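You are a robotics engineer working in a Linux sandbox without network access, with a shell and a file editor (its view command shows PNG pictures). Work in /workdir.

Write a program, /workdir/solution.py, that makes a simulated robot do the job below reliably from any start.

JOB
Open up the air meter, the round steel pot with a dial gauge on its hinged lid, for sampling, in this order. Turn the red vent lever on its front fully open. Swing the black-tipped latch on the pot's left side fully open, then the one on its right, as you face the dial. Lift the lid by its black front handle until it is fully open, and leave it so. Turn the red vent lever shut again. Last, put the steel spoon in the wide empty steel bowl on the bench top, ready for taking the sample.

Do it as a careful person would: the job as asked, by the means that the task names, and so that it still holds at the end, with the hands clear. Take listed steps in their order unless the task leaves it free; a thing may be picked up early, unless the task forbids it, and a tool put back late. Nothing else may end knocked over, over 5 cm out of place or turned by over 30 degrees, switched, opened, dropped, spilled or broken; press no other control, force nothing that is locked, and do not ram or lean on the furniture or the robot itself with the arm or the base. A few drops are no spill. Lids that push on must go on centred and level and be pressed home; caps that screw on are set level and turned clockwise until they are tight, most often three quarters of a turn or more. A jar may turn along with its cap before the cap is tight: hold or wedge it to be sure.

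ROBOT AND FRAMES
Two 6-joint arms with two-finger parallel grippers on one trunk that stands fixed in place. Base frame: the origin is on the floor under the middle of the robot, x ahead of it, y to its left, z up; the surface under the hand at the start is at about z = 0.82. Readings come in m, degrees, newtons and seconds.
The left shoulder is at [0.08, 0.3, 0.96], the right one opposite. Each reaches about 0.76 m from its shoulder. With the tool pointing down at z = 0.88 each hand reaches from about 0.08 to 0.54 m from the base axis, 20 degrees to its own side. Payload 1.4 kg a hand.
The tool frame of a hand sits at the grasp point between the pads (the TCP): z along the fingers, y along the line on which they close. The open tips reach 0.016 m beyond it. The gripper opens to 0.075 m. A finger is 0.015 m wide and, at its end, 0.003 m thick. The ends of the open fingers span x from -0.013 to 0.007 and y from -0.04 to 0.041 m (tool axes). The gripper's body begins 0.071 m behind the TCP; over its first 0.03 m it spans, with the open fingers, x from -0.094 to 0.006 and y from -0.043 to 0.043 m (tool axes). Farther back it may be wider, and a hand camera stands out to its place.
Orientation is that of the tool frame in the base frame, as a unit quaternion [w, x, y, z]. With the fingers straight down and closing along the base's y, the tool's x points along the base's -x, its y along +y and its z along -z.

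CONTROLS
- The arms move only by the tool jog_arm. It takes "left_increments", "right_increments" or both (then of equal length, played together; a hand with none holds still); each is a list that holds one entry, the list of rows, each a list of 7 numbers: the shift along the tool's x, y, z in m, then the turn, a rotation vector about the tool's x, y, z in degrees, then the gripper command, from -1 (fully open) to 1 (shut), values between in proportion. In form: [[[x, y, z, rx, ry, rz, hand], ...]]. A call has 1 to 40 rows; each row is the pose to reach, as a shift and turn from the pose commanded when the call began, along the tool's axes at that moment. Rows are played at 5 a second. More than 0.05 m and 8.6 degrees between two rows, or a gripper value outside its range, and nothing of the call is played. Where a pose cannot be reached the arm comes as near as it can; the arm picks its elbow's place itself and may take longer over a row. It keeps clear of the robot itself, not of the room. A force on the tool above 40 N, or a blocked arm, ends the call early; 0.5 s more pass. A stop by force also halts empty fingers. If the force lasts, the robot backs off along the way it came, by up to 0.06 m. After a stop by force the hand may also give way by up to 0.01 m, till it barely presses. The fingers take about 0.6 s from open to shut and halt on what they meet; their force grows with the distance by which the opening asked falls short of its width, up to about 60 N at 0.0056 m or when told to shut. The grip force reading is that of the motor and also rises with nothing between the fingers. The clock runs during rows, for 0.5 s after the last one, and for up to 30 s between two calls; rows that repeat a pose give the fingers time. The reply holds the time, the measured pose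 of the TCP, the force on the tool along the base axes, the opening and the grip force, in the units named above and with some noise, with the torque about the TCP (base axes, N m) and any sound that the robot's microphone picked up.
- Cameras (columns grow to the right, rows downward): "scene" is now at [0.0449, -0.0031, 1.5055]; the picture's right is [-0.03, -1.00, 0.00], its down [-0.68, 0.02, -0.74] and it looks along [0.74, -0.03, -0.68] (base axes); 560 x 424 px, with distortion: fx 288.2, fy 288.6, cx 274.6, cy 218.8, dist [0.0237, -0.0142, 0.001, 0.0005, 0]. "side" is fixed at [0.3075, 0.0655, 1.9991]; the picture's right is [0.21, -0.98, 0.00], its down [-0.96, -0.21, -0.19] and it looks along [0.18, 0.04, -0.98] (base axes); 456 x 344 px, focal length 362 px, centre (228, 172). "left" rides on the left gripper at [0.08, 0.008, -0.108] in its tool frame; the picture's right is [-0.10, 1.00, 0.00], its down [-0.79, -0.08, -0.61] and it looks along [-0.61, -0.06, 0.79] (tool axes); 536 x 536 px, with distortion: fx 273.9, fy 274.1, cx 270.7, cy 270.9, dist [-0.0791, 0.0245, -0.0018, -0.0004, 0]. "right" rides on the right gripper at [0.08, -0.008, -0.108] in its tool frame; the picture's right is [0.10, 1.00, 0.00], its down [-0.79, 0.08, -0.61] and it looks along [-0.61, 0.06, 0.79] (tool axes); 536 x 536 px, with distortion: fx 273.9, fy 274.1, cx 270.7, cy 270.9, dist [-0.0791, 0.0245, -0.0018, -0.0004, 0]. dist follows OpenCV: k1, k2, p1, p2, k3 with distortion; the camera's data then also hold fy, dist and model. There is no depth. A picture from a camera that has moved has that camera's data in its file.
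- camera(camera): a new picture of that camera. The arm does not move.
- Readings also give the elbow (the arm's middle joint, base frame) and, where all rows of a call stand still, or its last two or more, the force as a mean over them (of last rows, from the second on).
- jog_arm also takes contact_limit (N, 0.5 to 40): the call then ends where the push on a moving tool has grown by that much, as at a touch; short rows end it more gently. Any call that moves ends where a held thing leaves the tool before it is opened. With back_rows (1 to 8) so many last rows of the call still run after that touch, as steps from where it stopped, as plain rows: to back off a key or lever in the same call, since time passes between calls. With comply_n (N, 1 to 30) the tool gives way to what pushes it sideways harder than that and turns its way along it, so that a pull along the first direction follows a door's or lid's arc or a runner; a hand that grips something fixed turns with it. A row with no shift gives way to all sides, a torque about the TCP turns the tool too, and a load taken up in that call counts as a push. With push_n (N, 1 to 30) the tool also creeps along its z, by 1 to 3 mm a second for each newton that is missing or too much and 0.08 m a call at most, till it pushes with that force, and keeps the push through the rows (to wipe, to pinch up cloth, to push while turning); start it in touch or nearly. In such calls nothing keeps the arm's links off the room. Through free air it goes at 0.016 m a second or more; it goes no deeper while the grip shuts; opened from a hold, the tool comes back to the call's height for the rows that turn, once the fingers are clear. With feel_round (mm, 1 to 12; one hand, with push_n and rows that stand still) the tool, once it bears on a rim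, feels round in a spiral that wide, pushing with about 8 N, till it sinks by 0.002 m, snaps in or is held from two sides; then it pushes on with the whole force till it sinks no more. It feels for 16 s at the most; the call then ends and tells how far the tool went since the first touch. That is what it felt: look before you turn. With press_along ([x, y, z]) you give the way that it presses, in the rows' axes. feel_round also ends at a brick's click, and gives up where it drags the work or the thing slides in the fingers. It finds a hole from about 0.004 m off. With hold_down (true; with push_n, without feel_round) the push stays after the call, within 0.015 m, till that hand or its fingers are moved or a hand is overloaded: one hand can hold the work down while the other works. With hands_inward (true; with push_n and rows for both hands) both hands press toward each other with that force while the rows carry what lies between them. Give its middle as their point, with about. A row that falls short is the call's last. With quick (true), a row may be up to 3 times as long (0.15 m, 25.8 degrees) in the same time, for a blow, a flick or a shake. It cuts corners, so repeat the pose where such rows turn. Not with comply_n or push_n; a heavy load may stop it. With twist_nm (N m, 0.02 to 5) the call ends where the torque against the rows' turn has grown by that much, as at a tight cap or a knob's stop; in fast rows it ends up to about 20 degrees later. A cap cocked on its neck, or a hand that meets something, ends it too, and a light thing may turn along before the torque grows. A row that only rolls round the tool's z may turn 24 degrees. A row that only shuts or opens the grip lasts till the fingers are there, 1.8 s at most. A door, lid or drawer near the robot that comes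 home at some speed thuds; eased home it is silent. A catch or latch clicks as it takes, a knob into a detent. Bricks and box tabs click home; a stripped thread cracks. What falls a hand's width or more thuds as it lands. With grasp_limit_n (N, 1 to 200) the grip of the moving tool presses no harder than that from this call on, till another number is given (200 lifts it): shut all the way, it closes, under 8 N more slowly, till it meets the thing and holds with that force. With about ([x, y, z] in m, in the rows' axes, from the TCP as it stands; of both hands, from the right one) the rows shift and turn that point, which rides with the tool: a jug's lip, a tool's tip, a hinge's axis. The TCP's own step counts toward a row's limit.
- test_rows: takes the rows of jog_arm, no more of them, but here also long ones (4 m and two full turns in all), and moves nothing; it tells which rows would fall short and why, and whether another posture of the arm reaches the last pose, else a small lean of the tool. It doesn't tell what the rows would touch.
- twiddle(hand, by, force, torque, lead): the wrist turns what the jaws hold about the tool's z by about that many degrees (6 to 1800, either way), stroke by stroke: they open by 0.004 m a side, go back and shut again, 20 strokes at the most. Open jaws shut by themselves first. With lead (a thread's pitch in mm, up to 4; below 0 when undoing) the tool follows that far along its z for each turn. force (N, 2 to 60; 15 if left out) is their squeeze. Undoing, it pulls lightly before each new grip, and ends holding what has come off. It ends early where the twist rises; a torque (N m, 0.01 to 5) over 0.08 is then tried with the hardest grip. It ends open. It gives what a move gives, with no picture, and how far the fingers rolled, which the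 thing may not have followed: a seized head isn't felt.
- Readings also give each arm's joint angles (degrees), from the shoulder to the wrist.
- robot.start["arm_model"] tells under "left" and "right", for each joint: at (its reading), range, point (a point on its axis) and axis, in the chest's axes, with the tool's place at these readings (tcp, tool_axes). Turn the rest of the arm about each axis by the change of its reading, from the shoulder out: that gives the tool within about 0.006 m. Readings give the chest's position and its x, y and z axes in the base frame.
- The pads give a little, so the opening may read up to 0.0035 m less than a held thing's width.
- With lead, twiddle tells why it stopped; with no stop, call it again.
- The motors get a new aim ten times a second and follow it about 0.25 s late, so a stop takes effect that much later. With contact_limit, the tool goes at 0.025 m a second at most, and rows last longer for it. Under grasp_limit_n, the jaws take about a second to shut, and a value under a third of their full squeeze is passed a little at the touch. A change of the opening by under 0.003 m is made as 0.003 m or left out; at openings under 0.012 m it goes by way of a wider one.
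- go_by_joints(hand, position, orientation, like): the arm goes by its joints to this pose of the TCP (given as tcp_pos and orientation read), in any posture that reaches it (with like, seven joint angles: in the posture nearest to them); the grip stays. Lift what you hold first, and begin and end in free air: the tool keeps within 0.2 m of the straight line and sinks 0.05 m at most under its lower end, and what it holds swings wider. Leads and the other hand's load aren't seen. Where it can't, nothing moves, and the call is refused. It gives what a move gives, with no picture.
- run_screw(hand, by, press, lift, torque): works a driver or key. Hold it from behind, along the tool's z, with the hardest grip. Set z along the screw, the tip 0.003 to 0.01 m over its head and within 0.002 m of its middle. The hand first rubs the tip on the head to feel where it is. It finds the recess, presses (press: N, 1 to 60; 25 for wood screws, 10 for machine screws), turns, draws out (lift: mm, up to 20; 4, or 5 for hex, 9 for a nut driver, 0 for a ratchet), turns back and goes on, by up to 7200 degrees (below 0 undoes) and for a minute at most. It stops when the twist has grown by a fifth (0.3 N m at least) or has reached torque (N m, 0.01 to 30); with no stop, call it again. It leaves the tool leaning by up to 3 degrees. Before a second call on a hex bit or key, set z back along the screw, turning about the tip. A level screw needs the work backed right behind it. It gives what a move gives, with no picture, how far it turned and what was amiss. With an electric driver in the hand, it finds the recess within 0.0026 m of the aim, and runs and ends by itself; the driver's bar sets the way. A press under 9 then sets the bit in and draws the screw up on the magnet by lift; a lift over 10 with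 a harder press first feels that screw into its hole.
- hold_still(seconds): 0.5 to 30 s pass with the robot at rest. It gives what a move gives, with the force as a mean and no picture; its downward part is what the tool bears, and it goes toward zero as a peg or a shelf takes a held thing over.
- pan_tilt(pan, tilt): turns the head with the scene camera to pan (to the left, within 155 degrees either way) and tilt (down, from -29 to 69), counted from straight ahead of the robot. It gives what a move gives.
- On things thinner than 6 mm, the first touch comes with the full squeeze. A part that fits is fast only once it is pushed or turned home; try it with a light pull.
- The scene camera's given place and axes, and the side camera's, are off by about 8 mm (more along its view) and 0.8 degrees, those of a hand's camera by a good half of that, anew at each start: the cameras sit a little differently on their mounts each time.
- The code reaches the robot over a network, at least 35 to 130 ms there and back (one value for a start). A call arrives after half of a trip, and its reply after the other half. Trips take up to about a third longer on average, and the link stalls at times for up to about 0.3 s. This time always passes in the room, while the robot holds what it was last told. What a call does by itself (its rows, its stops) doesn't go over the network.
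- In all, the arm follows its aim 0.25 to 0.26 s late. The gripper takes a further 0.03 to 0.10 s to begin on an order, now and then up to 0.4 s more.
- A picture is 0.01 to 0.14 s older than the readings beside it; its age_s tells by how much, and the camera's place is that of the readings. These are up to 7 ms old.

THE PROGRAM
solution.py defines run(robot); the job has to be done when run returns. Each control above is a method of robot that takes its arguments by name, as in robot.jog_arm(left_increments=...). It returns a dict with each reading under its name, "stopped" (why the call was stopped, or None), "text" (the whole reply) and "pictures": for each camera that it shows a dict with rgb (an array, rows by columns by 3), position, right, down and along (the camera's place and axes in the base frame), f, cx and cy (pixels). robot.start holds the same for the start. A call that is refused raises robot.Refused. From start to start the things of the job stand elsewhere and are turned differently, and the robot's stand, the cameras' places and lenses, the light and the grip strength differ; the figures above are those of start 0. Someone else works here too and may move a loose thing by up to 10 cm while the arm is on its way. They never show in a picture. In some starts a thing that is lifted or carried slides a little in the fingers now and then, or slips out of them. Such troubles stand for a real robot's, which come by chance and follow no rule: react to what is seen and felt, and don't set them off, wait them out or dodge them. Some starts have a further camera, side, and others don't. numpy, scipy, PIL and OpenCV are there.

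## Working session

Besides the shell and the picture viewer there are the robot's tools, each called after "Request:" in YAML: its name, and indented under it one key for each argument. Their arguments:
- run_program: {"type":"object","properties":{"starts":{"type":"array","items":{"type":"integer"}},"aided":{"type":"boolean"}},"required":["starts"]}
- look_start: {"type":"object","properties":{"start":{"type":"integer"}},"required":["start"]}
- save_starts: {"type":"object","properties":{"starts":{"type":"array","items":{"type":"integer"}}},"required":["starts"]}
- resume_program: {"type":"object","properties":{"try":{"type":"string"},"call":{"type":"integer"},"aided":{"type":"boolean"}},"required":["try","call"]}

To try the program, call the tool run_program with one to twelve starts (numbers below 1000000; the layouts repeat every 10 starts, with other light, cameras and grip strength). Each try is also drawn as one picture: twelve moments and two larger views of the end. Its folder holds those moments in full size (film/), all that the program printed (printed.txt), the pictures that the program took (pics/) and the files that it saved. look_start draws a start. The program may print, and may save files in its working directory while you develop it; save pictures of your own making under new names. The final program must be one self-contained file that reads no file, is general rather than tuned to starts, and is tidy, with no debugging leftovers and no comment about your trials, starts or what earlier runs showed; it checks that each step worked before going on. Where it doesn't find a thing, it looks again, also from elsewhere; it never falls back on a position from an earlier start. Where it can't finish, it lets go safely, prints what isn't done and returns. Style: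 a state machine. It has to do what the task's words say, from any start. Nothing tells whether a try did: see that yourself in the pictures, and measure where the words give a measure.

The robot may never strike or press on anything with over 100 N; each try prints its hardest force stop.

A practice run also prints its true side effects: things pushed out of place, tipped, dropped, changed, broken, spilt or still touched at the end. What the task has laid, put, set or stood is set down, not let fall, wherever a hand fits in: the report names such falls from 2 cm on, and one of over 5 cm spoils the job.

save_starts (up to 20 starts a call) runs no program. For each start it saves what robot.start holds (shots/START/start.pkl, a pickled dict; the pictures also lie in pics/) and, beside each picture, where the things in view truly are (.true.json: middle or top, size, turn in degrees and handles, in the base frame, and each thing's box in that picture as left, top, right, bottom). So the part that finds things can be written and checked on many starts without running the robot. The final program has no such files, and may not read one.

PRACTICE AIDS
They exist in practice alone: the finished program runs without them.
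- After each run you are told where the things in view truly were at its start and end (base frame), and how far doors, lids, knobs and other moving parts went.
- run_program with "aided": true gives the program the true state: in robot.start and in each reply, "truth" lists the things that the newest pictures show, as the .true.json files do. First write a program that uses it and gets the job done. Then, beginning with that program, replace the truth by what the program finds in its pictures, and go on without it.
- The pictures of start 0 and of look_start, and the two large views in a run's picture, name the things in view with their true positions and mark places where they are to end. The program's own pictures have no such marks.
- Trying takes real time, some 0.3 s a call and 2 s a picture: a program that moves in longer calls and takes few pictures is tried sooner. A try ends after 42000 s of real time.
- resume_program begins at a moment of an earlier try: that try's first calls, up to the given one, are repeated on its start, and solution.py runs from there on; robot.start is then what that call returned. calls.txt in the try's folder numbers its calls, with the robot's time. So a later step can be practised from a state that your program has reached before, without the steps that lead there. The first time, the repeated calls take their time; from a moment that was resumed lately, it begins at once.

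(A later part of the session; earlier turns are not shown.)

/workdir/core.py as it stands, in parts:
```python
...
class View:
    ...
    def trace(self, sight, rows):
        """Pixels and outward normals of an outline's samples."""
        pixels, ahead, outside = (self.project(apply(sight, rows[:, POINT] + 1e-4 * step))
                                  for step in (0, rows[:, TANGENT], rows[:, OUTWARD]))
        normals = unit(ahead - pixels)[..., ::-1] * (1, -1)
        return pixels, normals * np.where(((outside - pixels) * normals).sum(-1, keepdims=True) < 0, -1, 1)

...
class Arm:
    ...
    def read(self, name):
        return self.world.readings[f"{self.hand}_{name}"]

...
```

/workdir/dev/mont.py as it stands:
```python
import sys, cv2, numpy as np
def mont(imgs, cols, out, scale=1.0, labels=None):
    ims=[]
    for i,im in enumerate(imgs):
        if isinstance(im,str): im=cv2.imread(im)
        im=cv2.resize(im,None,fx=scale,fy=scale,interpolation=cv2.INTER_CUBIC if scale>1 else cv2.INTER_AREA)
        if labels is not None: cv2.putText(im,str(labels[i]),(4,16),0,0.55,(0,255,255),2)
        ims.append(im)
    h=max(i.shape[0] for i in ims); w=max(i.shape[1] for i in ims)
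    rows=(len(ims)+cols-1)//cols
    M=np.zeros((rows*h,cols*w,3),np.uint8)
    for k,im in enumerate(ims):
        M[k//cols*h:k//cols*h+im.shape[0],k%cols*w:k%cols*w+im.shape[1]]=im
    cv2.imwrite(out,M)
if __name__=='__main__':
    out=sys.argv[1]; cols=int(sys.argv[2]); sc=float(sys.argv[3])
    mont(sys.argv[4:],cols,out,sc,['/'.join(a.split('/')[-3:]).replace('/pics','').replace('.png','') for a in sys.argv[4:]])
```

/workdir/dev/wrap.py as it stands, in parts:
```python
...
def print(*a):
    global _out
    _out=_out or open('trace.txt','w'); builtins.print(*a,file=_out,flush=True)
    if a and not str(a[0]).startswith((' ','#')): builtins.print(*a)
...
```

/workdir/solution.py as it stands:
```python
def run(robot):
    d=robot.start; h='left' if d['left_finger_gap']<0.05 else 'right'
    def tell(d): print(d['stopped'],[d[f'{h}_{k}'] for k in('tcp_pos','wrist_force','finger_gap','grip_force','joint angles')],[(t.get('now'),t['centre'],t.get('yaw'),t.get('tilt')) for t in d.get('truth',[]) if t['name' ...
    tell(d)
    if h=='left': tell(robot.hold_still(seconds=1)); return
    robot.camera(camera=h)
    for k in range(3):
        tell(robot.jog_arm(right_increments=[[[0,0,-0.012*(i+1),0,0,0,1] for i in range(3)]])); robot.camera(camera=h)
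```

Request:
resume_program:
  try: "013_start28"
  call: 175
  aided: true

```text
start 28: the program ran to its end; ended at 288 s after 7 calls; force stops 0; side effects: none; picture: runs/016_start28/film.png
truly, at the start (base frame, m): air content meter petcock middle [0.437, 0.05, 0.983], turned to 0.0 degrees (shut 0.0, open 90.0); air content meter left clamp middle [0.58, 0.184, 1.016], turned to 0.0 degrees (shut 0.0, open 60.0); air content meter right clamp middle [0.58, -0.084, 1.016], turned to 0.0 degrees (shut 0.0, open 60.0); air content meter lid middle [0.577, 0.048, 1.082], turned to -0.0 degrees (shut 0.0, open 80.0); sampling spoon middle [0.484, -0.192, 0.829], turned -117.0 degrees; weighing bowl middle [0.487, -0.395, 0.86], turned -90.0 degrees; rag middle [0.614, 0.31, 0.826], its own corners [[0.607, 0.36, 0.821], [0.527, 0.297, 0.821], [0.576, 0.235, 0.821], [0.706, 0.276, 0.821]], 68% lying open; air content meter main valve button middle [0.54, 0.115, 1.095], slid to -0.0 (shut 0.0, open 0.004); porous stone middle [0.544, 0.107, 0.655], turned -23.0 degrees; island south first drawer middle [0.537, 0.05, 0.673], slid to 0.0 (shut 0.0, open 0.26); porous stone middle [0.497, 0.03, 0.655], turned -131.0 degrees; island south second drawer middle [0.537, -0.5, 0.673], slid to 0.0 (shut 0.0, open 0.26); air content meter gauge needle middle [0.522, 0.055, 1.16], turned to -0.0 degrees (shut 0.0, open 270.0)
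truly, at the end (base frame, m): air content meter petcock middle [0.437, 0.05, 0.983], turned to -0.0 degrees (shut 0.0, open 90.0); air content meter left clamp middle [0.58, 0.233, 0.969], turned to 60.0 degrees (shut 0.0, open 60.0); air content meter right clamp middle [0.58, -0.133, 0.969], turned to 60.0 degrees (shut 0.0, open 60.0); air content meter lid middle [0.716, 0.048, 1.194], turned to 80.0 degrees (shut 0.0, open 80.0); sampling spoon middle [0.473, -0.192, 0.829], turned -117.0 degrees; weighing bowl middle [0.487, -0.395, 0.86], turned -90.0 degrees; island south first drawer middle [0.537, 0.05, 0.673], slid to 0.0 (shut 0.0, open 0.26); island south second drawer middle [0.537, -0.5, 0.673], slid to 0.0 (shut 0.0, open 0.26); rag middle [0.614, 0.31, 0.826], its own corners [[0.607, 0.36, 0.821], [0.527, 0.297, 0.821], [0.576, 0.235, 0.821], [0.706, 0.276, 0.821]], 68% lying open
truly, parts that move: air content meter petcock turns from 0 (shut) to 90 (open) degrees: 0 at the start, 0 to 90 on the way, -0 at the end; air content meter left clamp turns from 0 (shut) to 60 (open) degrees: 0 at the start, 0 to 60 on the way, 60 at the end; air content meter right clamp turns from 0 (shut) to 60 (open) degrees: 0 at the start, 0 to 60 on the way, 60 at the end; air content meter lid turns from 0 (shut) to 80 (open) degrees: -0 at the start, -0 to 80 on the way, 80 at the end; air content meter main valve button slides from 0 (shut) to 4 (open) mm: -0 at the start, -0 to -0 on the way, -0 at the end; island south first drawer slides from 0 (shut) to 260 (open) mm: 0 at the start, 0 to 0 on the way, 0 at the end; island south second drawer slides from 0 (shut) to 260 (open) mm: 0 at the start, 0 to 0 on the way, 0 at the end; air content meter gauge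 needle turns from 0 (shut) to 270 (open) degrees: -0 at the start, -0 to -0 on the way, -0 at the end
None [[0.4784, -0.1992, 0.8373], [-1.4, 1.0, 5.9], 0.0059, 29.3, [21.5, 40.1, 0.0, 84.7, 47.6, 99.9, -46.0]] [(None, [0.48, -0.19, 0.829], -117.0, 13)]
None [[0.4652, -0.2022, 0.845], [1.0, -1.1, -2.9], 0.0059, 29.1, [21.8, 39.4, 0.0, 84.0, 52.1, 99.9, -45.4]] [(None, [0.467, -0.195, 0.835], -117.0, 11)]
stopped in row 3 (right hand): the held thing left the tool; the commanded pose is now the measured one [[0.4626, -0.1973, 0.8815], [0.8, 0.3, -0.4], 0.0, 41.4, [22.4, 36.8, 0.0, 79.8, 58.9, 99.8, -44.6]] [(None, [0.473, -0.192, 0.829], -117.0, 0)]
None [[0.4568, -0.1945, 0.9105], [5.5, 1.4, -1.1], 0.0, 41.8, [23.1, 35.5, 0.0, 75.2, 65.8, 99.8, -44.0]] [(None, [0.473, -0.192, 0.829], -117.0, 0)]
```

```bash
cd /workdir; cat > dev/ends.py <<'E'
import sys,re,glob
for r in sorted(sum([glob.glob(f'/workdir/runs/{p}*/trace.txt') for p in sys.argv[2:]],[])):
    t=open(r).read(); o=r.split('/')[-2][:3]+'s'+r.split('start')[1].split('/')[0]
    for part in t.split(' == ')[1:]:
        k={'open_v':0,'open_le':1,'open_r':2,'open_li':3,'shut':0}; key=next((x for x in k if part.startswith(x)),None)
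        if key not in sys.argv[1].split(','): continue
        L=re.findall(r'lead .* F\[(.*?)\] gap\S+(?: T (.*?))? (STOP.*)?\n +asked (\S+) felt (\S+) pull (\S+)',part)
        o+=f' || '+' | '.join(f"{(T.split()[k[key]] if len(T.split())==4 else '?')} f{f} a{a} F{sum(float(x)**2 for x in F.split())**.5:.0f}{'!' if S else ''}" for F,T,S,a,f,p in L[-3:])
    print(o)
E
python dev/ends.py open_v,shut 012 014; python dev/ends.py open_le,open_r 012 014; python dev/ends.py open_li 012 014; python dev/mont.py tmp/m.png 3 0.8 $(ls runs/016_start28/pics/*.png | head -3)
```

```text
012s0 || 86.9 f89.0 a91.8 F8 | 90.0 f91.8 a96.3 F5 | 90.0 f92.0 a98.0 F7 || 16.3 f14.0 a12.0 F5 | -0.0 f-2.2 a-4.0 F5 | -0.0 f-3.2 a-8.6 F9
012s3 || 77.9 f80.0 a84.5 F8 | 89.7 f92.2 a96.3 F6 | 90.0 f92.5 a98.5 F7 || 14.2 f11.8 a10.2 F4 | -0.0 f-2.5 a-6.2 F6 | -0.0 f-3.0 a-8.8 F5
012s4 || 84.0 f86.8 a89.8 F2 | 90.0 f93.2 a96.3 F5 | 90.0 f93.5 a99.5 F3 || 1.5 f0.5 a-2.5 F7 | -0.0 f-1.8 a-6.3 F9 | -0.0 f-2.2 a-8.1 F9
012s6 || 85.9 f88.5 a91.8 F7 | 90.0 f93.0 a96.3 F7 | 90.0 f93.5 a99.3 F7 || 15.3 f12.8 a11.2 F7 | -0.0 f-2.5 a-5.2 F6 | -0.0 f-3.2 a-8.8 F9
014s23 || 85.1 f87.5 a90.8 F4 | 90.0 f93.0 a96.3 F2 | 90.0 f93.2 a99.3 F7 || 13.1 f11.0 a10.2 F10 | -0.0 f-2.2 a-6.3 F10 | -0.0 f-3.0 a-8.6 F13
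014s28 || 79.8 f83.5 a87.2 F5 | 88.4 f92.5 a96.3 F8 | 90.0 f93.8 a98.8 F7 || 7.1 f3.8 a2.2 F5 | -0.0 f-3.8 a-6.3 F8 | -0.0 f-4.2 a-10.1 F9
014s29 || 80.5 f83.8 a88.8 F8 | 88.7 f92.5 a96.3 F5 | 90.0 f93.5 a98.8 F4 || 1.9 f-1.8 a-2.8 F9 | -0.0 f-3.8 a-8.1 F8 | -0.0 f-4.2 a-10.1 F10
012s0 || 53.7 f52.2 a52.8 F5 | 60.0 f58.5 a64.2 F6 | 60.0 f58.5 a64.2 F5 || 49.4 f49.5 a51.2 F4 | 59.3 f59.8 a61.5 F4 | 60.0 f60.5 a64.2 F6
012s3 || 57.0 f55.8 a57.2 F3 | 60.0 f59.5 a64.2 F4 | 60.0 f59.8 a64.2 F6 || 56.4 f55.5 a56.5 F8 | 60.0 f59.8 a64.2 F13 | 60.0 f60.0 a64.2 F16
012s4 || 57.1 f55.2 a56.5 F3 | 60.0 f58.8 a64.2 F14 | 60.0 f58.8 a64.2 F6 || 57.1 f55.2 a55.8 F5 | 60.0 f58.5 a64.2 F9 | 60.0 f59.0 a64.2 F12
012s6 || 49.0 f49.0 a50.5 F3 | 59.5 f59.5 a61.0 F4 | 60.0 f60.2 a64.2 F6 || 50.8 f51.0 a52.8 F7 | 60.0 f60.5 a63.0 F6 | 60.0 f60.8 a64.7 F6
014s23 || 56.9 f56.2 a57.8 F9 | 60.0 f60.0 a64.2 F12 | 60.0 f60.0 a64.2 F6 || 56.8 f55.2 a55.8 F3 | 60.0 f59.2 a64.2 F20 | 60.0 f59.2 a64.2 F4
014s28 || 58.2 f56.8 a57.2 F1 | 60.0 f58.8 a64.2 F4 | 60.0 f59.0 a64.2 F3 || 56.0 f55.0 a55.5 F2 | 60.0 f59.5 a64.2 F7 | 60.0 f59.5 a64.2 F4
014s29 || 50.6 f50.8 a52.2 F1 | 60.0 f59.8 a62.8 F3 | 60.0 f60.2 a64.2 F4 || 53.4 f53.8 a55.2 F4 | 60.0 f60.2 a64.2 F7 | 60.0 f60.5 a64.5 F5
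012s0 || 75.9 f76.0 a75.5 F8 | 80.0 f80.2 a81.0 F18 | 80.0 f80.2 a82.0 F31
012s3 || 78.3 f79.2 a79.5 F10 | 80.0 f81.5 a81.8 F24 | 80.0 f81.8 a83.2 F12!
012s4 || 78.6 f79.5 a79.5 F11 | 80.0 f81.5 a81.8 F23 | 80.0 f81.8 a83.2 F18
012s6 || 80.0 f79.8 a78.8 F13 | 80.0 f80.2 a81.8 F12 | 80.0 f80.2 a82.0 F15
014s23 || 74.5 f75.5 a75.0 F11 | 79.9 f80.8 a80.5 F15 | 80.0 f82.2 a82.5 F27
014s28 || 72.1 f73.5 a73.0 F9 | 77.3 f78.8 a78.5 F9 | 80.0 f81.5 a81.8 F21
014s29 || 70.5 f70.5 a69.8 F9 | 76.1 f76.0 a75.5 F13 | 80.0 f80.2 a81.0 F19
```

View /workdir/tmp/m.png

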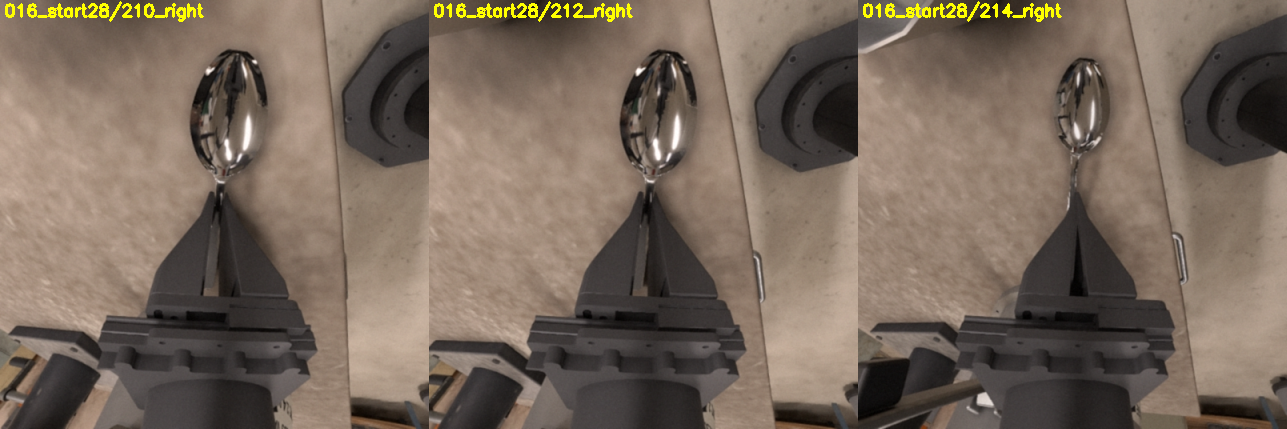

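```bash
cd /workdir && ls && wc -l src/*.py && cat dev/build.sh dev/final.sh dev/ed.py dev/sol_dev.py && cat src/g_control.py
```

```text
__pycache__
core.py
dev
pics
runs
shots
solution.py
src
start0
tmp
   88 src/a_geometry.py
  143 src/b_solids.py
  102 src/c_things.py
   91 src/d_kinematics.py
  269 src/e_vision.py
  111 src/f_loose.py
  332 src/g_control.py
  109 src/h_plans.py
  150 src/i_spoon.py
  302 src/j_job.py
 1697 total
#!/bin/bash
cd /workdir; cat src/*.py > core.py
#!/bin/bash
cd /workdir; dev/build.sh; grep -v '# DEBUG' core.py > solution.py; python -c "import ast;ast.parse(open('solution.py').read())"
def sub(p,a,b):
    p=p if '/' in p else __import__('glob').glob(f'/workdir/src/{p}*')[0]
    s=open(p).read(); assert s.count(a)==1,(p,a,s.count(a)); open(p,'w').write(s.replace(a,b))
import sys
sys.path.insert(0,'/workdir/dev')
from wrap import run
# ---------------------------------------------------------------- what the robot knows

class Calibration:
    """Kalman filter for the bench's place (x, y, z, yaw) and the error in each joint's reading."""

    JOINTS = {"left": slice(4, 10), "right": slice(10, 16)}
    FIRST_SPREAD = [0.015, 0.015, 0.003, 1.0] + 2 * [0.6, 0.6, 0.6, 2.0, 2.0, 2.0]
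    JOINT_DRIFT = np.array([0.25, 0.25, 0.25, 0.7, 0.7, 0.7])

    def __init__(self):
        self.state = np.zeros(16)
        self.covariance = np.diag(self.FIRST_SPREAD) ** 2

    def bench(self, nudge=0.0):
        x, y, z, yaw = (self.state + nudge)[:4]
        return shift(x, y, z) @ spin(Z, yaw)

    def errors(self, hand, nudge=0.0):
        return (self.state + nudge)[self.JOINTS[hand]]

    def tool(self, hand, reading, nudge=0.0):
        """Where on the bench the tool truly is when it is read at this pose."""
        return inv(self.bench(nudge)) @ forward(hand, inverse(hand, reading) + self.errors(hand, nudge))

    def update(self, hand, reading, mount, fit):
        """Take in a sight of the meter from a hand's camera."""
        joints = self.JOINTS[hand]
        self.covariance[joints, joints] += np.diag(self.JOINT_DRIFT ** 2)
        unsight = self.tool(hand, reading) @ inv(mount)
        slopes = np.array([to_twist(mount @ inv(self.tool(hand, reading, nudge)) @ unsight) / 1e-5
                           for nudge in 1e-5 * np.eye(16)]).T
        gain = self.covariance @ slopes.T @ inv(slopes @ self.covariance @ slopes.T + inv(fit.information))
        self.state += gain @ to_twist(fit.sight @ unsight)
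        self.covariance -= gain @ slopes @ self.covariance


class World:
    """The robot with its latest readings, and where the things around it are."""

    def __init__(self, robot):
        self.robot = robot
        self.readings = robot.start
        self.calibration = Calibration()
        self.angles = {part: 0.0 for part in HINGES}
        self.bowl = self.spoon = None
        self.arms = {hand: Arm(self, hand) for hand in ARM_BASES}

    def solids(self, *further):
        return [*meter_solids(self.angles), *HAMMER_STAND, *further]

    def solids_and_bowl(self):
        return self.solids(bowl_solid(self.bowl))

    def scene_view(self):
        view = View(self.robot.camera(camera="scene")["pictures"]["scene"])
        for arm in self.arms.values():
            centres, radii = arm.spheres()
            view.hide_spheres(apply(inv(view.pose), centres), radii + 0.008)
        return view

    def face(self, point):
        """Turn the head toward a point on the bench."""
        x, y, z = apply(self.calibration.bench(), point) - (0, 0, self.robot.start["pictures"]["scene"]["position"][Z])
        self.robot.pan_tilt(pan=float(np.degrees(np.arctan2(y, x))),
                            tilt=float(min(np.degrees(np.arctan2(-z, np.hypot(x, y))), 65)))

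    def survey(self, point):
        """A picture of the head's camera, turned toward a point, and the bench's sight in it."""
        self.face(point)
        view = self.scene_view()
        guess = inv(view.pose) @ self.calibration.bench()
        fit, _ = refind_meter(view, self.angles, "lid", guess, (0.012, 1.0))
        return view, fit.sight if fit.score > GOOD_FIT else guess

    def note_angles(self):
        """Note the angles of the hinged parts, as far as the head's camera shows them."""
        view, sight = self.survey((0, 0, 0.2))
        for part in reversed(HINGES):
            self.angles[part] = read_angle(view, sight, self.angles, part)

    def note_bowl(self, view, sight, least_change=0.0):
        """Note where a picture shows the bowl, if that differs enough from before. False if it isn't shown."""
        place, score = search_bowl(view, sight, self.solids())
        if score > BOWL_SEEN and (self.bowl is None or norm(place[:3, 3] - self.bowl) > least_change):
            self.bowl = place[:3, 3]
        return score > BOWL_SEEN

    def note_spoon(self, view, sight):
        """Note where a picture shows the spoon on the bench. False if it doesn't."""
        place, score = search_spoon(view, sight, [*meter_solids(self.angles), HAMMER_STAND[0], bowl_solid(self.bowl)])
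        if score > SPOON_SEEN:
            self.spoon = place
        return score > SPOON_SEEN


# ---------------------------------------------------------------- moving an arm

FOLDED = np.array([0, -35, 125, 50, 0, 0])
TRAVEL_MARGINS = (0.035, 0.02)
JOINT_COST = np.array([1, 1, 0.7, 0.5, 0.4, 0.25])


def connect(start, goal, is_clear):
    """Corners of a clear path between two postures, from random trees grown at both ends; or None."""
    if is_clear(start, goal):
        return [start, goal]
    random, trees = np.random.default_rng(0), ([[start]], [[goal]])
    for side in 250 * (0, 1):
        lure = (goal, start)[side] if random.random() < 0.5 else np.r_[(start, goal)[side][0], FOLDED[1:]]
        lure = np.clip(lure + random.normal(0, 16, 6) / JOINT_COST, LOWEST + 4, HIGHEST - 4)
        branch = min(trees[side], key=lambda path: norm((path[-1] - lure) * JOINT_COST))
        corner = branch[-1] + (lure - branch[-1]) * random.uniform(0.1, 0.6)
        if is_clear(branch[-1], corner):
            trees[side].append(branch + [corner])
            other = min(trees[1 - side], key=lambda path: norm((path[-1] - corner) * JOINT_COST))
            if is_clear(corner, other[-1]):
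                corners = branch + [corner] + other[::-1]
                return tighten(corners[::-1] if side else corners, is_clear)
    return None


def tighten(corners, is_clear):
    """Shorten a path by dropping its corners or drawing them in."""
    for share in (0.5, 0.5, 0.3, 0.3, 0.15):
        for k in range(len(corners) - 2, 0, -1):
            before, corner, after = corners[k - 1:k + 2]
            drawn_in = corner + share * ((before + after) / 2 - corner)
            if is_clear(before, after):
                del corners[k]
            elif is_clear(before, drawn_in) and is_clear(drawn_in, after):
                corners[k] = drawn_in
    return corners


class Arm:
    """One arm. Its methods take true poses on the bench; only `command` is in the readings' terms."""

    def __init__(self, world, hand):
        self.world, self.robot, self.hand = world, world.robot, hand
        self.command = self.reading()
        self.command_exact = False
        self.trim = np.zeros(3)
        self.opening = WIDEST
        self.load = []
        self.way_out = []
        self.given_mount = inv(View(self.robot.start["pictures"][hand]).pose) @ self.reading()
        self.mount = Fit(self.given_mount, 0.0, None)
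        self.calibrated = False

    def read(self, name):
        return self.world.readings[f"{self.hand}_{name}"]

    def reading(self):
        return pose(self.read("tcp_pos"), Rotation.from_quat(np.roll(self.read("orientation"), -1)).as_matrix())

    def tool(self):
        return self.world.calibration.tool(self.hand, self.reading())

    def force(self):
        return self.read("wrist_force") @ self.world.calibration.bench()[:3, :3]

    def target(self):
        """The pose that the tool has last been sent to."""
        return self.world.calibration.tool(self.hand, pose(-self.trim) @ self.command)

    def postures(self, tools):
        return inverse(self.hand, self.world.calibration.bench() @ tools)

    def slack(self, postures):
        return slack(postures - self.world.calibration.errors(self.hand))

    def spheres(self):
        return arm_spheres(self.hand, inverse(self.hand, self.reading()), [finger_spheres(self.read("finger_gap"))])

    def clearance(self, postures, solids, on_tool=()):
        """The least distance of the arm, and of these spheres on its tool, to the solids and the robot."""
        centres, radii = arm_spheres(self.hand, postures, on_tool)
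        others, other_radii = next(arm for arm in self.world.arms.values() if arm is not self).spheres()
        room = np.minimum(distance(solids, apply(inv(self.world.calibration.bench()), centres)),
                          distance(ROBOT_BODY, centres))
        for other, radius in zip(others[other_radii > 0.012], other_radii[other_radii > 0.012]):
            room = np.minimum(room, norm(centres - other, axis=-1) - max(radius, 0.06))
        return (room - radii).min(-1)

    def play(self, commands, **options):
        """Send poses in the readings' terms. False if the robot stopped on the way."""
        grip = float(np.clip(1 - 2 * self.opening / WIDEST, -1, 1))
        rows = [self.command]
        for command in commands:
            rows.extend(line(rows[-1], command, 0.045, 8.0))
        for first in range(1, len(rows), 40):
            batch = np.array(rows[first:first + 40])
            increments = [twist + [grip] for twist in to_twist(inv(self.command) @ batch).tolist()]
            self.world.readings = self.robot.jog_arm(**{f"{self.hand}_increments": [increments]}, **options)
            self.command = batch[-1]
            if self.world.readings["stopped"]:
                self.command, self.command_exact, self.trim = self.reading(), False, np.zeros(3)
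                return False
        return True

    def pin_command(self):
        """In free air, make sure that the robot's commanded pose is the one on record here."""
        yaw, shoulder, elbow, pitch, wag, roll = inverse(self.hand, self.command).tolist()
        side = -1 if self.hand == "left" else 1
        try:
            self.world.readings = self.robot.go_by_joints(
                hand=self.hand, position=self.command[:3, 3].tolist(),
                orientation=np.roll(Rotation.from_matrix(self.command[:3, :3]).as_quat(), 1).tolist(),
                like=[side * yaw, shoulder, 0.0, elbow, pitch, 90 - side * wag, side * roll])
            self.command_exact = not self.world.readings["stopped"]
        except self.robot.Refused:
            self.command_exact = False

    def pass_postures(self, postures, **options):
        postures = postures - self.world.calibration.errors(self.hand)
        return self.play(pose(self.trim) @ forward(self.hand, np.clip(postures, LOWEST - STRETCH, HIGHEST)), **options)

    def follow(self, tools, forces=np.zeros((1, 3)), **options):
        """Pass through these poses while pushing with these forces."""
        postures = self.postures(np.asarray(tools))
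        forces = forces @ self.world.calibration.bench()[:3, :3].T
        return self.pass_postures(postures + windup(self.hand, postures, forces), **options)

    def glide(self, goal, step=0.012):
        """A short straight move on which nothing should be met."""
        if not self.follow(line(self.target(), goal, step)):
            raise Setback(f"the {self.hand} hand was stopped: {self.world.readings['stopped']}")

    def touch_down(self, goal):
        """Lower the fingertips to a pose on the bench, and let them bear on it lightly."""
        descent = line(self.target(), goal, 0.005)
        self.follow([*descent, goal, goal, goal], np.outer([0] * len(descent) + [1, 2, 3], (0, 0, -1.1)))

    def settle(self, tolerance=0.0025):
        """Trim the command until the soft arm has truly come to its target."""
        for _ in range(3):
            miss = self.command[:3, 3] - self.trim - self.reading()[:3, 3]
            if norm(miss) < tolerance or norm(self.trim + miss) > 0.016:
                break
            self.trim = self.trim + miss
            self.play([pose(miss) @ self.command])

    def relax(self):
        """Take the strain off whatever is held, by commanding the pose that the tool has."""
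        self.trim = np.zeros(3)
        self.play(line(self.command, self.reading(), 0.008, 3.0))

    def open_to(self, opening):
        if opening != self.opening:
            self.opening, self.load = opening, []
            self.play([self.command] * 2)

    def grasp(self, force):
        """Shut the fingers, and tell the gap at which they halt."""
        self.opening = 0.0
        self.play([self.command] * 3, grasp_limit_n=force)
        return self.read("finger_gap")

    def withdraw(self):
        """Go back to free air by the way that was noted on leaving it."""
        while self.way_out:
            self.glide(self.way_out[0])
            del self.way_out[0]

    def joint_line(self, start, end):
        """Postures from start (left out) to end, one row's travel apart."""
        tools = forward(self.hand, np.linspace(start, end, 11))
        steps = to_twist(inv(tools[:-1]) @ tools[1:])
        count = max(norm(steps[:, :3], axis=1).max() / 0.003, norm(steps[:, 3:], axis=1).max() / 0.7,
                    np.abs(end - start).max() / 8)
        return np.linspace(start, end, int(count) + 2)[1:]

    def route(self, goal, margin):
        """Postures that lead to the goal and, but near their ends, keep this far from everything known."""
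        solids, on_tool = self.world.solids(BENCH, LOOSE_THINGS), [finger_spheres(self.opening), *self.load]
        ends = np.array([self.postures(self.target()), goal])
        end_places = forward(self.hand, ends)[:, :3, 3]
        end_room = self.clearance(ends, solids, on_tool) - 0.003

        def is_clear(a, b):
            path = self.joint_line(a, b)
            away = norm(forward(self.hand, path)[:, None, :3, 3] - end_places, axis=-1)
            needed = np.minimum((end_room + 0.15 * away).min(1), margin)
            return (self.clearance(path, solids, on_tool) >= needed).all()

        corners = connect(*ends, is_clear)
        return corners and np.vstack([self.joint_line(a, b) for a, b in zip(corners, corners[1:])])

    def sweep(self, postures):
        """Go through free air; after a bump, back off the way the arm came."""
        if not self.command_exact:
            self.pin_command()
        self.trim = np.zeros(3)
        if not self.pass_postures(np.vstack([postures, postures[-1]])):
            reason = self.world.readings["stopped"]
            reached = norm(postures - self.postures(self.tool()), axis=1).argmin()
            self.pass_postures(postures[max(reached - 3, 0):max(reached, 1)][::-1])
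            raise Setback(f"the {self.hand} arm was stopped on its way: {reason}")

    def travel(self, goal):
        """Go to a posture by a clear route."""
        for margin in TRAVEL_MARGINS:
            postures = self.route(goal, margin)
            if postures is not None:
                return self.sweep(postures)
        raise Setback(f"the {self.hand} arm has no clear way")

    def fold_up(self):
        """Draw the hand up and in from where it hangs at first, before anything has been seen."""
        start = inverse(self.hand, self.command)
        self.sweep(self.joint_line(start, np.r_[start[0], FOLDED[1:]]))

    def view(self):
        """A picture of the hand's camera, and the bench's sight in it by the present calibration."""
        view = View(self.robot.camera(camera=self.hand)["pictures"][self.hand])
        if self.mount.score < 0.8 and self.read("finger_gap") > WIDEST - 0.001:
            self.mount = best_fit([self.mount, fit_fingers(view, self.hand, self.given_mount)])
        hide_gripper(view, self.mount.sight, self.read("finger_gap"))
        return view, self.mount.sight @ inv(self.tool())

    def look_at(self, part):
        """Calibrate the arm on the meter and note this part's angle. False if the meter isn't seen well."""
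        view, guess = self.view()
        spread = (0.005, 1.5) if self.calibrated else (0.012, 4.0)
        fit, angle = refind_meter(view, self.world.angles, part, guess, spread)
        if min(fit.score, self.mount.score) < GOOD_FIT:
            return False
        self.world.calibration.update(self.hand, self.reading(), self.mount.sight, fit)
        self.world.angles[part], self.calibrated = float(angle), True
        return True
```

```bash
cd /workdir && cat src/h_plans.py
```

```text
# ---------------------------------------------------------------- ways to work a hinged part
# Each of these functions gives the tool's poses (a row for each way, a column for each of the
# part's angles) and how awkward each way is.

def lever_ways(part, angles):
    """Hold the lever by its edges, below the lid's handle."""
    yaw, pitch = grid(range(-25, 26, 5), range(-15, 11, 5))
    grips = shift(-0.146, 0, 0.178) @ aim(yaw, pitch)
    return swing(part, angles) @ grips[:, None], (yaw / 30) ** 2 + (pitch / 30) ** 2


def shut_latch_ways(part, angles):
    """Pinch the black tip from above and below, while no finger fits behind the latch."""
    side = LATCH_SIDES[part]
    pitch, yaw, roll = grid(range(0, 61, 5), range(-5, 46, 5), (-90, 90))
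    grips = shift(0, side * 0.1495, 0.228) @ spin(Y, pitch) @ aim(-side * yaw, 0, roll) @ shift(0.005, 0, -0.004)
    return swing(part, angles) @ grips[:, None], np.minimum(pitch / 20, 0.2 + ((pitch - 30) / 35) ** 2)


def loose_latch_ways(part, angles):
    """Hold the latch's end with one finger behind it and one on the black tip."""
    side = LATCH_SIDES[part]
    pitch, yaw = grid(range(0, 61, 5), range(-15, 16, 5))
    grips = shift(0, side * 0.138, 0.233) @ spin(Y, pitch) @ aim(yaw, 0) @ shift(0.004, 0, -0.002)
    return swing(part, angles) @ grips[:, None], (yaw / 15) ** 2 + ((pitch - 25) / 60) ** 2


def lid_ways(part, angles):
    """Hold the handle's round bar from above and below; it rolls between the pads as the lid rises."""
    yaw, shut_pitch, open_pitch, roll = grid(range(-30, 31, 10), (0, 10), range(-30, 11, 5), (-90, 90))
    pitch = shut_pitch[:, None] + np.outer(open_pitch - shut_pitch, angles / HINGES[part].travel)
    bar = swing(part, angles) @ shift(HANDLE_X, 0, HANDLE_Z) @ spin(Y, pitch - angles)
    return bar @ aim(yaw, 0, roll)[:, None] @ shift(0.005, 0, -0.004), (yaw / 30) ** 2 + (shut_pitch - open_pitch) / 100


# opening: of the fingers as they come; widths: at which they may halt; stride: degrees in one move;
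# give: how many degrees the hand may seem to go on after the part has come to its stop.
Handling = namedtuple("Handling", "ways opening widths squeeze stride give")
LEVER = Handling(lever_ways, 0.04, (0.008, 0.021), 60, 18, 7)
SHUT_LATCH = Handling(shut_latch_ways, 0.05, (0.015, 0.032), 60, 10, 7)
LOOSE_LATCH = Handling(loose_latch_ways, 0.066, (0.022, 0.054), 30, 12, 7)
LID = Handling(lid_ways, 0.034, (0.006, 0.017), 30, 5, 3.5)
HARDEST_PULL = 32
STAND_OFF = shift(z=-0.05)


class Way(namedtuple("Way", "arm part handling number")):
    """One way for an arm to hold a hinged part."""

    def tools(self, angles):
        return self.handling.ways(self.part, np.asarray(angles, float))[0][self.number]

    def tool(self, angle):
        return self.tools([angle])[0]

    def lead(self, start, goal):
        """Draw the held part along its arc, pulling harder while it lags. Gives the angle that is felt."""
        travel, stride = HINGES[self.part].travel, self.handling.stride
        sense = 1 if goal > 0 else -1
        overrun = self.handling.give if goal in (0, travel) else 0
        hold = inv(self.tool(start)) @ self.arm.tool()
        scale = np.arange(-10, travel + 10, 0.25)
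        asked, felt, pull = start, start, 0.0
        for _ in range(50):
            ahead = felt + sense * min(stride, max(sense * (goal - felt), 0) + 0.35 * stride)
            harder = pull + 3 * (sense * (asked - felt) / stride - 0.1)
            angles, pulls = np.linspace((asked, pull), (ahead, harder), 4)[1:].T
            tools = self.tools(angles) @ hold
            along = unit((self.tools(angles + 0.1 * sense) @ hold - tools)[:, :3, 3])
            unhindered = self.arm.follow(tools, pulls[:, None] * along)
            before, asked, pull = felt, ahead, harder
            felt = scale[norm((self.tools(scale) @ hold - self.arm.tool())[:, :3, 3], axis=1).argmin()]
            print(f"      asked {asked:.1f} felt {felt:.1f} pull {pull:.1f} off {to_twist(inv(self.tool(felt) @ hold) @ self.arm.tool()) * (1000, 1000, 1000, 1, 1, 1) // 1}")  # DEBUG
            halted = sense * (goal - felt) < 0.3 * stride and sense * (felt - before) < 0.08 * stride
            resisted = sense * (goal - felt) <= 0 and -along[-1] @ self.arm.force() > pull + 10
            at_stop = overrun and (halted or resisted)
            slipped = self.arm.read("finger_gap") < self.handling.widths[0]
            if at_stop or sense * (felt - goal) > overrun or slipped or pull > HARDEST_PULL or not unhindered:
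                break
        return float(np.clip(felt, 0, travel))


def choose_way(world, part, handling, goal, arms):
    """The way with the most room, in the joints and around the arm, to move a part to the goal angle."""
    angles = np.linspace(world.angles[part], goal, 6)[[0, 0, 1, 2, 3, 4, 5, 5]]
    gaps = [WIDEST, handling.opening] + 5 * [handling.widths[1]] + [WIDEST]
    scenes = [[*meter_solids({**world.angles, part: angle}, part), *HAMMER_STAND, LOOSE_THINGS] for angle in angles]
    tools, awkward = handling.ways(part, angles)
    tools[:, [0, -1]] = tools[:, [0, -1]] @ STAND_OFF
    best_merit, best = -np.inf, None
    for arm in arms:
        postures = arm.postures(tools)
        spare = arm.slack(postures).min(1)
        usable = np.flatnonzero(spare > 0)
        if not len(usable):
            continue
        by_fingers = np.min([room_around(finger_spheres(gap), tools[usable, k], scenes[k])
                             for k, gap in enumerate(gaps)], axis=0)
        by_arm = np.min([arm.clearance(postures[usable, k], scene) for k, scene in enumerate(scenes)], axis=0)
        merit = (np.minimum(spare[usable] / 18, 1) + np.minimum(by_fingers / 0.006, 1) + np.minimum(by_arm / 0.025, 1.2)
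                 - awkward[usable] - np.abs(postures[usable, :, 4]).max(1) / 150)
        merit[(by_fingers < 0.001) | (by_arm < 0.006)] = -np.inf
        if merit.max() > best_merit:
            best_merit, best = merit.max(), Way(arm, part, handling, usable[merit.argmax()])
    if best is None:
        raise Setback(f"no arm can work the {part}")
    return best
```

```bash
cd /workdir && cat src/j_job.py
```

```text
# ---------------------------------------------------------------- the job

# Where the head or a hand looks for the bowl and the spoon, one place after the other.
BY_HEAD, BY_HAND = False, True
LOOKOUTS = [((0, -0.2, 0.1), BY_HEAD), ((-0.06, -0.28, 0), BY_HAND), ((0.06, -0.3, 0), BY_HAND),
            ((-0.08, -0.5, 0), BY_HAND), ((0, 0.1, 0.1), BY_HEAD), ((-0.12, -0.14, 0), BY_HAND),
            ((-0.06, 0.25, 0), BY_HAND)]

MOVED = 0.02  # a thing that is seen this far from its noted place has been moved

# The tasks in their order, and how many states may be gone through for each before it is given up.
Task = namedtuple("Task", "words patience")
TASKS = [Task("find the air meter", 4), Task("open the vent", 12), Task("open the left latch", 14),
         Task("open the right latch", 14), Task("open the lid", 14), Task("shut the vent", 12),
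         Task("put the spoon in the bowl", 44), Task("make sure that the meter has stayed as it was left", 8)]


class Job:
    """The state machine. A state is a method that returns the next state, or raises Setback."""

    def __init__(self, robot):
        self.robot = robot
        self.world = World(robot)
        self.arms = list(self.world.arms.values())
        self.to_do, self.states_spent = list(TASKS), 0
        self.working = None  # the arm that is not parked
        self.resume = None  # the state to go on with after a setback
        self.lookouts = itertools.cycle(LOOKOUTS)
        self.plan, self.turns = NO_PLAN, 0

    def run(self):
        state = self.find_meter
        while self.to_do and self.states_spent < self.to_do[0].patience:
            self.states_spent += 1
            state = self.step(state)
        if self.to_do:
            self.step(self.let_go)
            print("Not done:", "; ".join(task.words for task in self.to_do))

    def step(self, state):
        if state != self.recover:
            self.resume = state
        try:
            return state()
        except (Setback, self.robot.Refused) as trouble:
            print(f"Setback in {state.__name__}: {trouble}")
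            return self.recover

    def task_done(self, next_state):
        del self.to_do[0]
        self.states_spent = 0
        return next_state

    # ---- states

    def recover(self):
        if self.working:
            self.let_go()
            self.world.note_angles()
        return self.resume

    def find_meter(self):
        for arm in self.arms:
            arm.fold_up()
        first_pan, first_tilt = self.robot.start["head pan, tilt"]
        for pan, tilt in ((first_pan, first_tilt), (0, 40), (45, 35), (-45, 35), (85, 40), (-85, 40)):
            self.robot.pan_tilt(pan=pan, tilt=tilt)
            view = self.world.scene_view()
            fit = search_meter(view, self.world.angles)
            if fit.score > GOOD_FIT:
                bench = view.pose @ fit.sight
                self.world.calibration.state[:4] = (*bench[:2, 3], BENCH_HEIGHT, to_twist(bench)[5])
                return self.task_done(self.open_vent)
        raise Setback("the air meter is not to be seen")

    def open_vent(self):
        self.work("vent lever", LEVER, 90)
        return self.task_done(self.open_left_latch)

    def open_left_latch(self):
        self.open_latch("left latch")
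        return self.task_done(self.open_right_latch)

    def open_right_latch(self):
        self.open_latch("right latch")
        return self.task_done(self.open_lid)

    def open_lid(self):
        self.work("lid", LID, 80)
        return self.task_done(self.shut_vent)

    def shut_vent(self):
        self.work("vent lever", LEVER, 0)
        return self.task_done(self.find_spoon)

    def find_spoon(self):
        bowl_seen = False
        for _ in LOOKOUTS:
            view, sight = self.look(*next(self.lookouts))
            bowl_seen = self.world.note_bowl(view, sight) or bowl_seen
            if bowl_seen and self.world.note_spoon(view, sight):
                return self.inspect_bowl
        raise Setback(f"the {'spoon' if bowl_seen else 'bowl'} is not to be seen")

    def inspect_bowl(self):
        self.resume = self.find_spoon
        return self.check_bowl if self.sees_spoon_in_bowl() else self.take_spoon

    def take_spoon(self):
        self.resume = self.find_spoon
        world, planned_for = self.world, self.world.spoon
        self.plan = _, arm, grip, place = plan_spoon(self.arms, may_turn=self.turns < 4)
        self.take_up(arm)
        arm.open_to(LOOK_OPENING)
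        arm.travel(arm.postures(way_down(world.spoon @ grip)[-1]))
        arm.way_out = [arm.target()]
        for height, opening in ((0.045, LOOK_OPENING), (0.022, SPOON_OPENING)):
            view, sight = arm.view()
            world.note_bowl(view, sight, MOVED)
            if not world.note_spoon(view, sight):
                raise Setback("the spoon is not where it was seen")
            moved = to_twist(inv(planned_for) @ world.spoon)
            if norm(moved[:3]) > MOVED or norm(moved[3:]) > 12 or taking_merit(arm, world.spoon, grip[None]) < 0:
                arm.withdraw()
                return self.take_spoon
            arm.open_to(opening)
            arm.glide(way_down(world.spoon @ grip, [height])[0])
        arm.settle(0.003)
        arm.touch_down(world.spoon @ grip)
        arm.grasp(30)
        arm.load = [spoon_spheres(inv(grip))]
        self.check_hold(arm)
        return self.lay_spoon if place is None else self.turn_spoon

    def turn_spoon(self):
        self.resume = self.find_spoon
        _, arm, grip, place = self.plan
        self.turns += 1
        arm.glide(shift(z=TURN_HEIGHT) @ self.world.spoon @ grip)
        arm.follow(shift(z=TURN_HEIGHT) @ line(self.world.spoon, place, 0.01) @ grip)
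        arm.way_out = [way_down(arm.tool())[-1]]
        self.check_hold(arm)
        self.set_down(place)
        return self.take_spoon

    def lay_spoon(self):
        self.resume = self.check_bowl
        world, planned_for = self.world, self.world.bowl
        _, arm, grip, _ = self.plan
        release, merit = best_release(arm, grip)
        if merit == -np.inf:
            raise Setback("the spoon can't be brought into the bowl as it is held")
        arm.withdraw()
        self.check_hold(arm)
        arm.travel(arm.postures(shift(z=CARRY_HEIGHT) @ release))
        arm.way_out = [arm.target()]
        if not (world.note_bowl(*arm.view()) or world.note_bowl(*world.survey(world.bowl / 2), MOVED)):
            raise Setback("the bowl is not where it was seen")
        for height, step in ((0.025, 0.012), (0, 0.005)):
            self.check_hold(arm)
            if norm(world.bowl - planned_for) > MOVED:
                return self.lay_spoon
            arm.glide(pose(world.bowl - planned_for) @ shift(z=height) @ release, step)
            if height:
                arm.settle(0.003)
                world.note_bowl(*arm.view())
        arm.open_to(RELEASE_OPENING)
        arm.way_out.insert(0, arm.target() @ STAND_OFF)
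        arm.withdraw()
        return self.check_bowl

    def check_bowl(self):
        self.resume = self.find_spoon
        return self.task_done(self.check_meter) if self.sees_spoon_in_bowl() else self.find_spoon

    def check_meter(self):
        self.park()
        self.world.note_angles()
        for latch in LATCH_SIDES:
            self.open_latch(latch)
        self.work("lid", LID, 80)
        self.work("vent lever", LEVER, 0)
        self.park()
        print("The air meter is open, its vent is shut and the spoon is in the bowl.")
        return self.task_done(None)

    # ---- moves that the states share

    def park(self):
        """Fold the working arm up, aside from the meter and out of the head's view of it."""
        if self.working:
            x, y, _ = self.world.calibration.bench()[:3, 3]
            aside = 25 if self.working.hand == "left" else -35
            self.working.travel(np.r_[np.degrees(np.arctan2(y, x)) + aside, FOLDED[1:]])
            self.working = None

    def take_up(self, arm):
        """Let this arm do the next work: park the other, and calibrate this one from a safe distance."""
        if self.working is not arm:
            self.park()
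        self.working = arm
        x, y, _ = self.world.calibration.bench()[:3, 3] - ARM_BASES[arm.hand]
        for turn, pitch in ((0, 35), (10, 45), (-10, 28)):
            if not arm.calibrated:
                arm.travel(np.array([np.degrees(np.arctan2(y, x)) + turn, -32, 122, pitch, 0, 0]))
                arm.open_to(WIDEST)
                arm.look_at("lid")
        if not arm.calibrated:
            raise Setback(f"the {arm.hand} hand's camera does not show the meter")

    def look(self, point, by_hand):
        """A picture of the bench at a point, from a hand if one is asked for and gets there, and its sight."""
        merit, arm, posture = max((vantage(arm, point) for arm in self.arms), key=lambda found: found[0])
        if not by_hand or merit == -np.inf:
            self.park()
            return self.world.survey(point)
        self.take_up(arm)
        arm.travel(posture)
        arm.open_to(WIDEST)
        return arm.view()

    def sees_spoon_in_bowl(self):
        """Look into the bowl from close by, which also gives its place best."""
        view, sight = self.look(self.world.bowl + (0, 0, BOWL_HEIGHT / 2), BY_HAND)
        if not self.world.note_bowl(view, sight):
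            raise Setback("the bowl is not where it was seen")
        view.hide_solids(sight, meter_solids(self.world.angles))
        return self.plan is not NO_PLAN and bowl_filling(view, sight, self.world.bowl) > SPOON_FILLING

    def open_latch(self, part):
        self.work(part, SHUT_LATCH, 28, accepted=(20, 60))
        self.work(part, LOOSE_LATCH, 60)

    def work(self, part, handling, goal, accepted=None):
        """Move a hinged part to the goal angle unless it is there, and see that it has got there."""
        world = self.world
        least, most = accepted or (goal - 2.5, goal + 2.5)
        if least <= world.angles[part] <= most:
            return
        arm = choose_way(world, part, handling, goal, self.arms).arm
        self.take_up(arm)
        way, expected = choose_way(world, part, handling, goal, [arm]), world.angles[part]
        arm.travel(arm.postures(way.tool(expected) @ STAND_OFF))
        arm.open_to(WIDEST)
        arm.look_at(part)
        start = world.angles[part]
        if abs(start - expected) > handling.stride:
            raise Setback(f"the {part} stands at {start:.0f} degrees, not at {expected:.0f}")
        arm.way_out = [arm.target()]
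        arm.open_to(handling.opening)
        arm.glide(way.tool(start) @ shift(z=-0.035))
        arm.settle(0.004)
        arm.glide(way.tool(start), 0.007)
        arm.settle()
        if handling.widths[0] < arm.grasp(handling.squeeze) < handling.widths[1]:
            world.angles[part] = way.lead(start, goal)
            arm.relax()
        arm.open_to(handling.opening)
        arm.way_out = [arm.target() @ STAND_OFF]
        arm.withdraw()
        arm.open_to(WIDEST)
        if not arm.look_at(part):
            raise Setback(f"the {part} is not to be seen from the hand")
        if not least <= world.angles[part] <= most:
            raise Setback(f"the {part} stands at {world.angles[part]:.0f} degrees, not at {goal}")

    def holds_spoon(self, arm):
        return bool(arm.load) and SPOON_WIDTHS[0] < arm.read("finger_gap") < SPOON_WIDTHS[1]

    def check_hold(self, arm):
        if not self.holds_spoon(arm):
            raise Setback("the spoon is not in the fingers")

    def set_down(self, place):
        """Lower the held spoon onto this place of the bench, and leave it there."""
        _, arm, grip, _ = self.plan
        arm.way_out = [way_down(place @ grip)[-1]]
        arm.glide(place @ grip, 0.005)
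        arm.open_to(SPOON_OPENING)
        self.world.spoon = place
        arm.withdraw()

    def let_go(self):
        """Free the working hand of whatever it holds, without dropping it, and park the arm."""
        arm, spoon = self.working, self.world.spoon
        if arm is None:
            return
        if self.holds_spoon(arm):
            arm.withdraw()
            if spoon_room(spoon, [bowl_solid(self.world.bowl)]) < 0:
                raise Setback("the spoon's place on the bench is taken")
            arm.travel(arm.postures(way_down(spoon @ self.plan.grip)[-1]))
            self.set_down(spoon)
        elif arm.opening == 0:
            arm.relax()
            arm.open_to(min(arm.read("finger_gap") + 0.02, WIDEST))
        arm.withdraw()
        self.park()


def run(robot):
    Job(robot).run()
```

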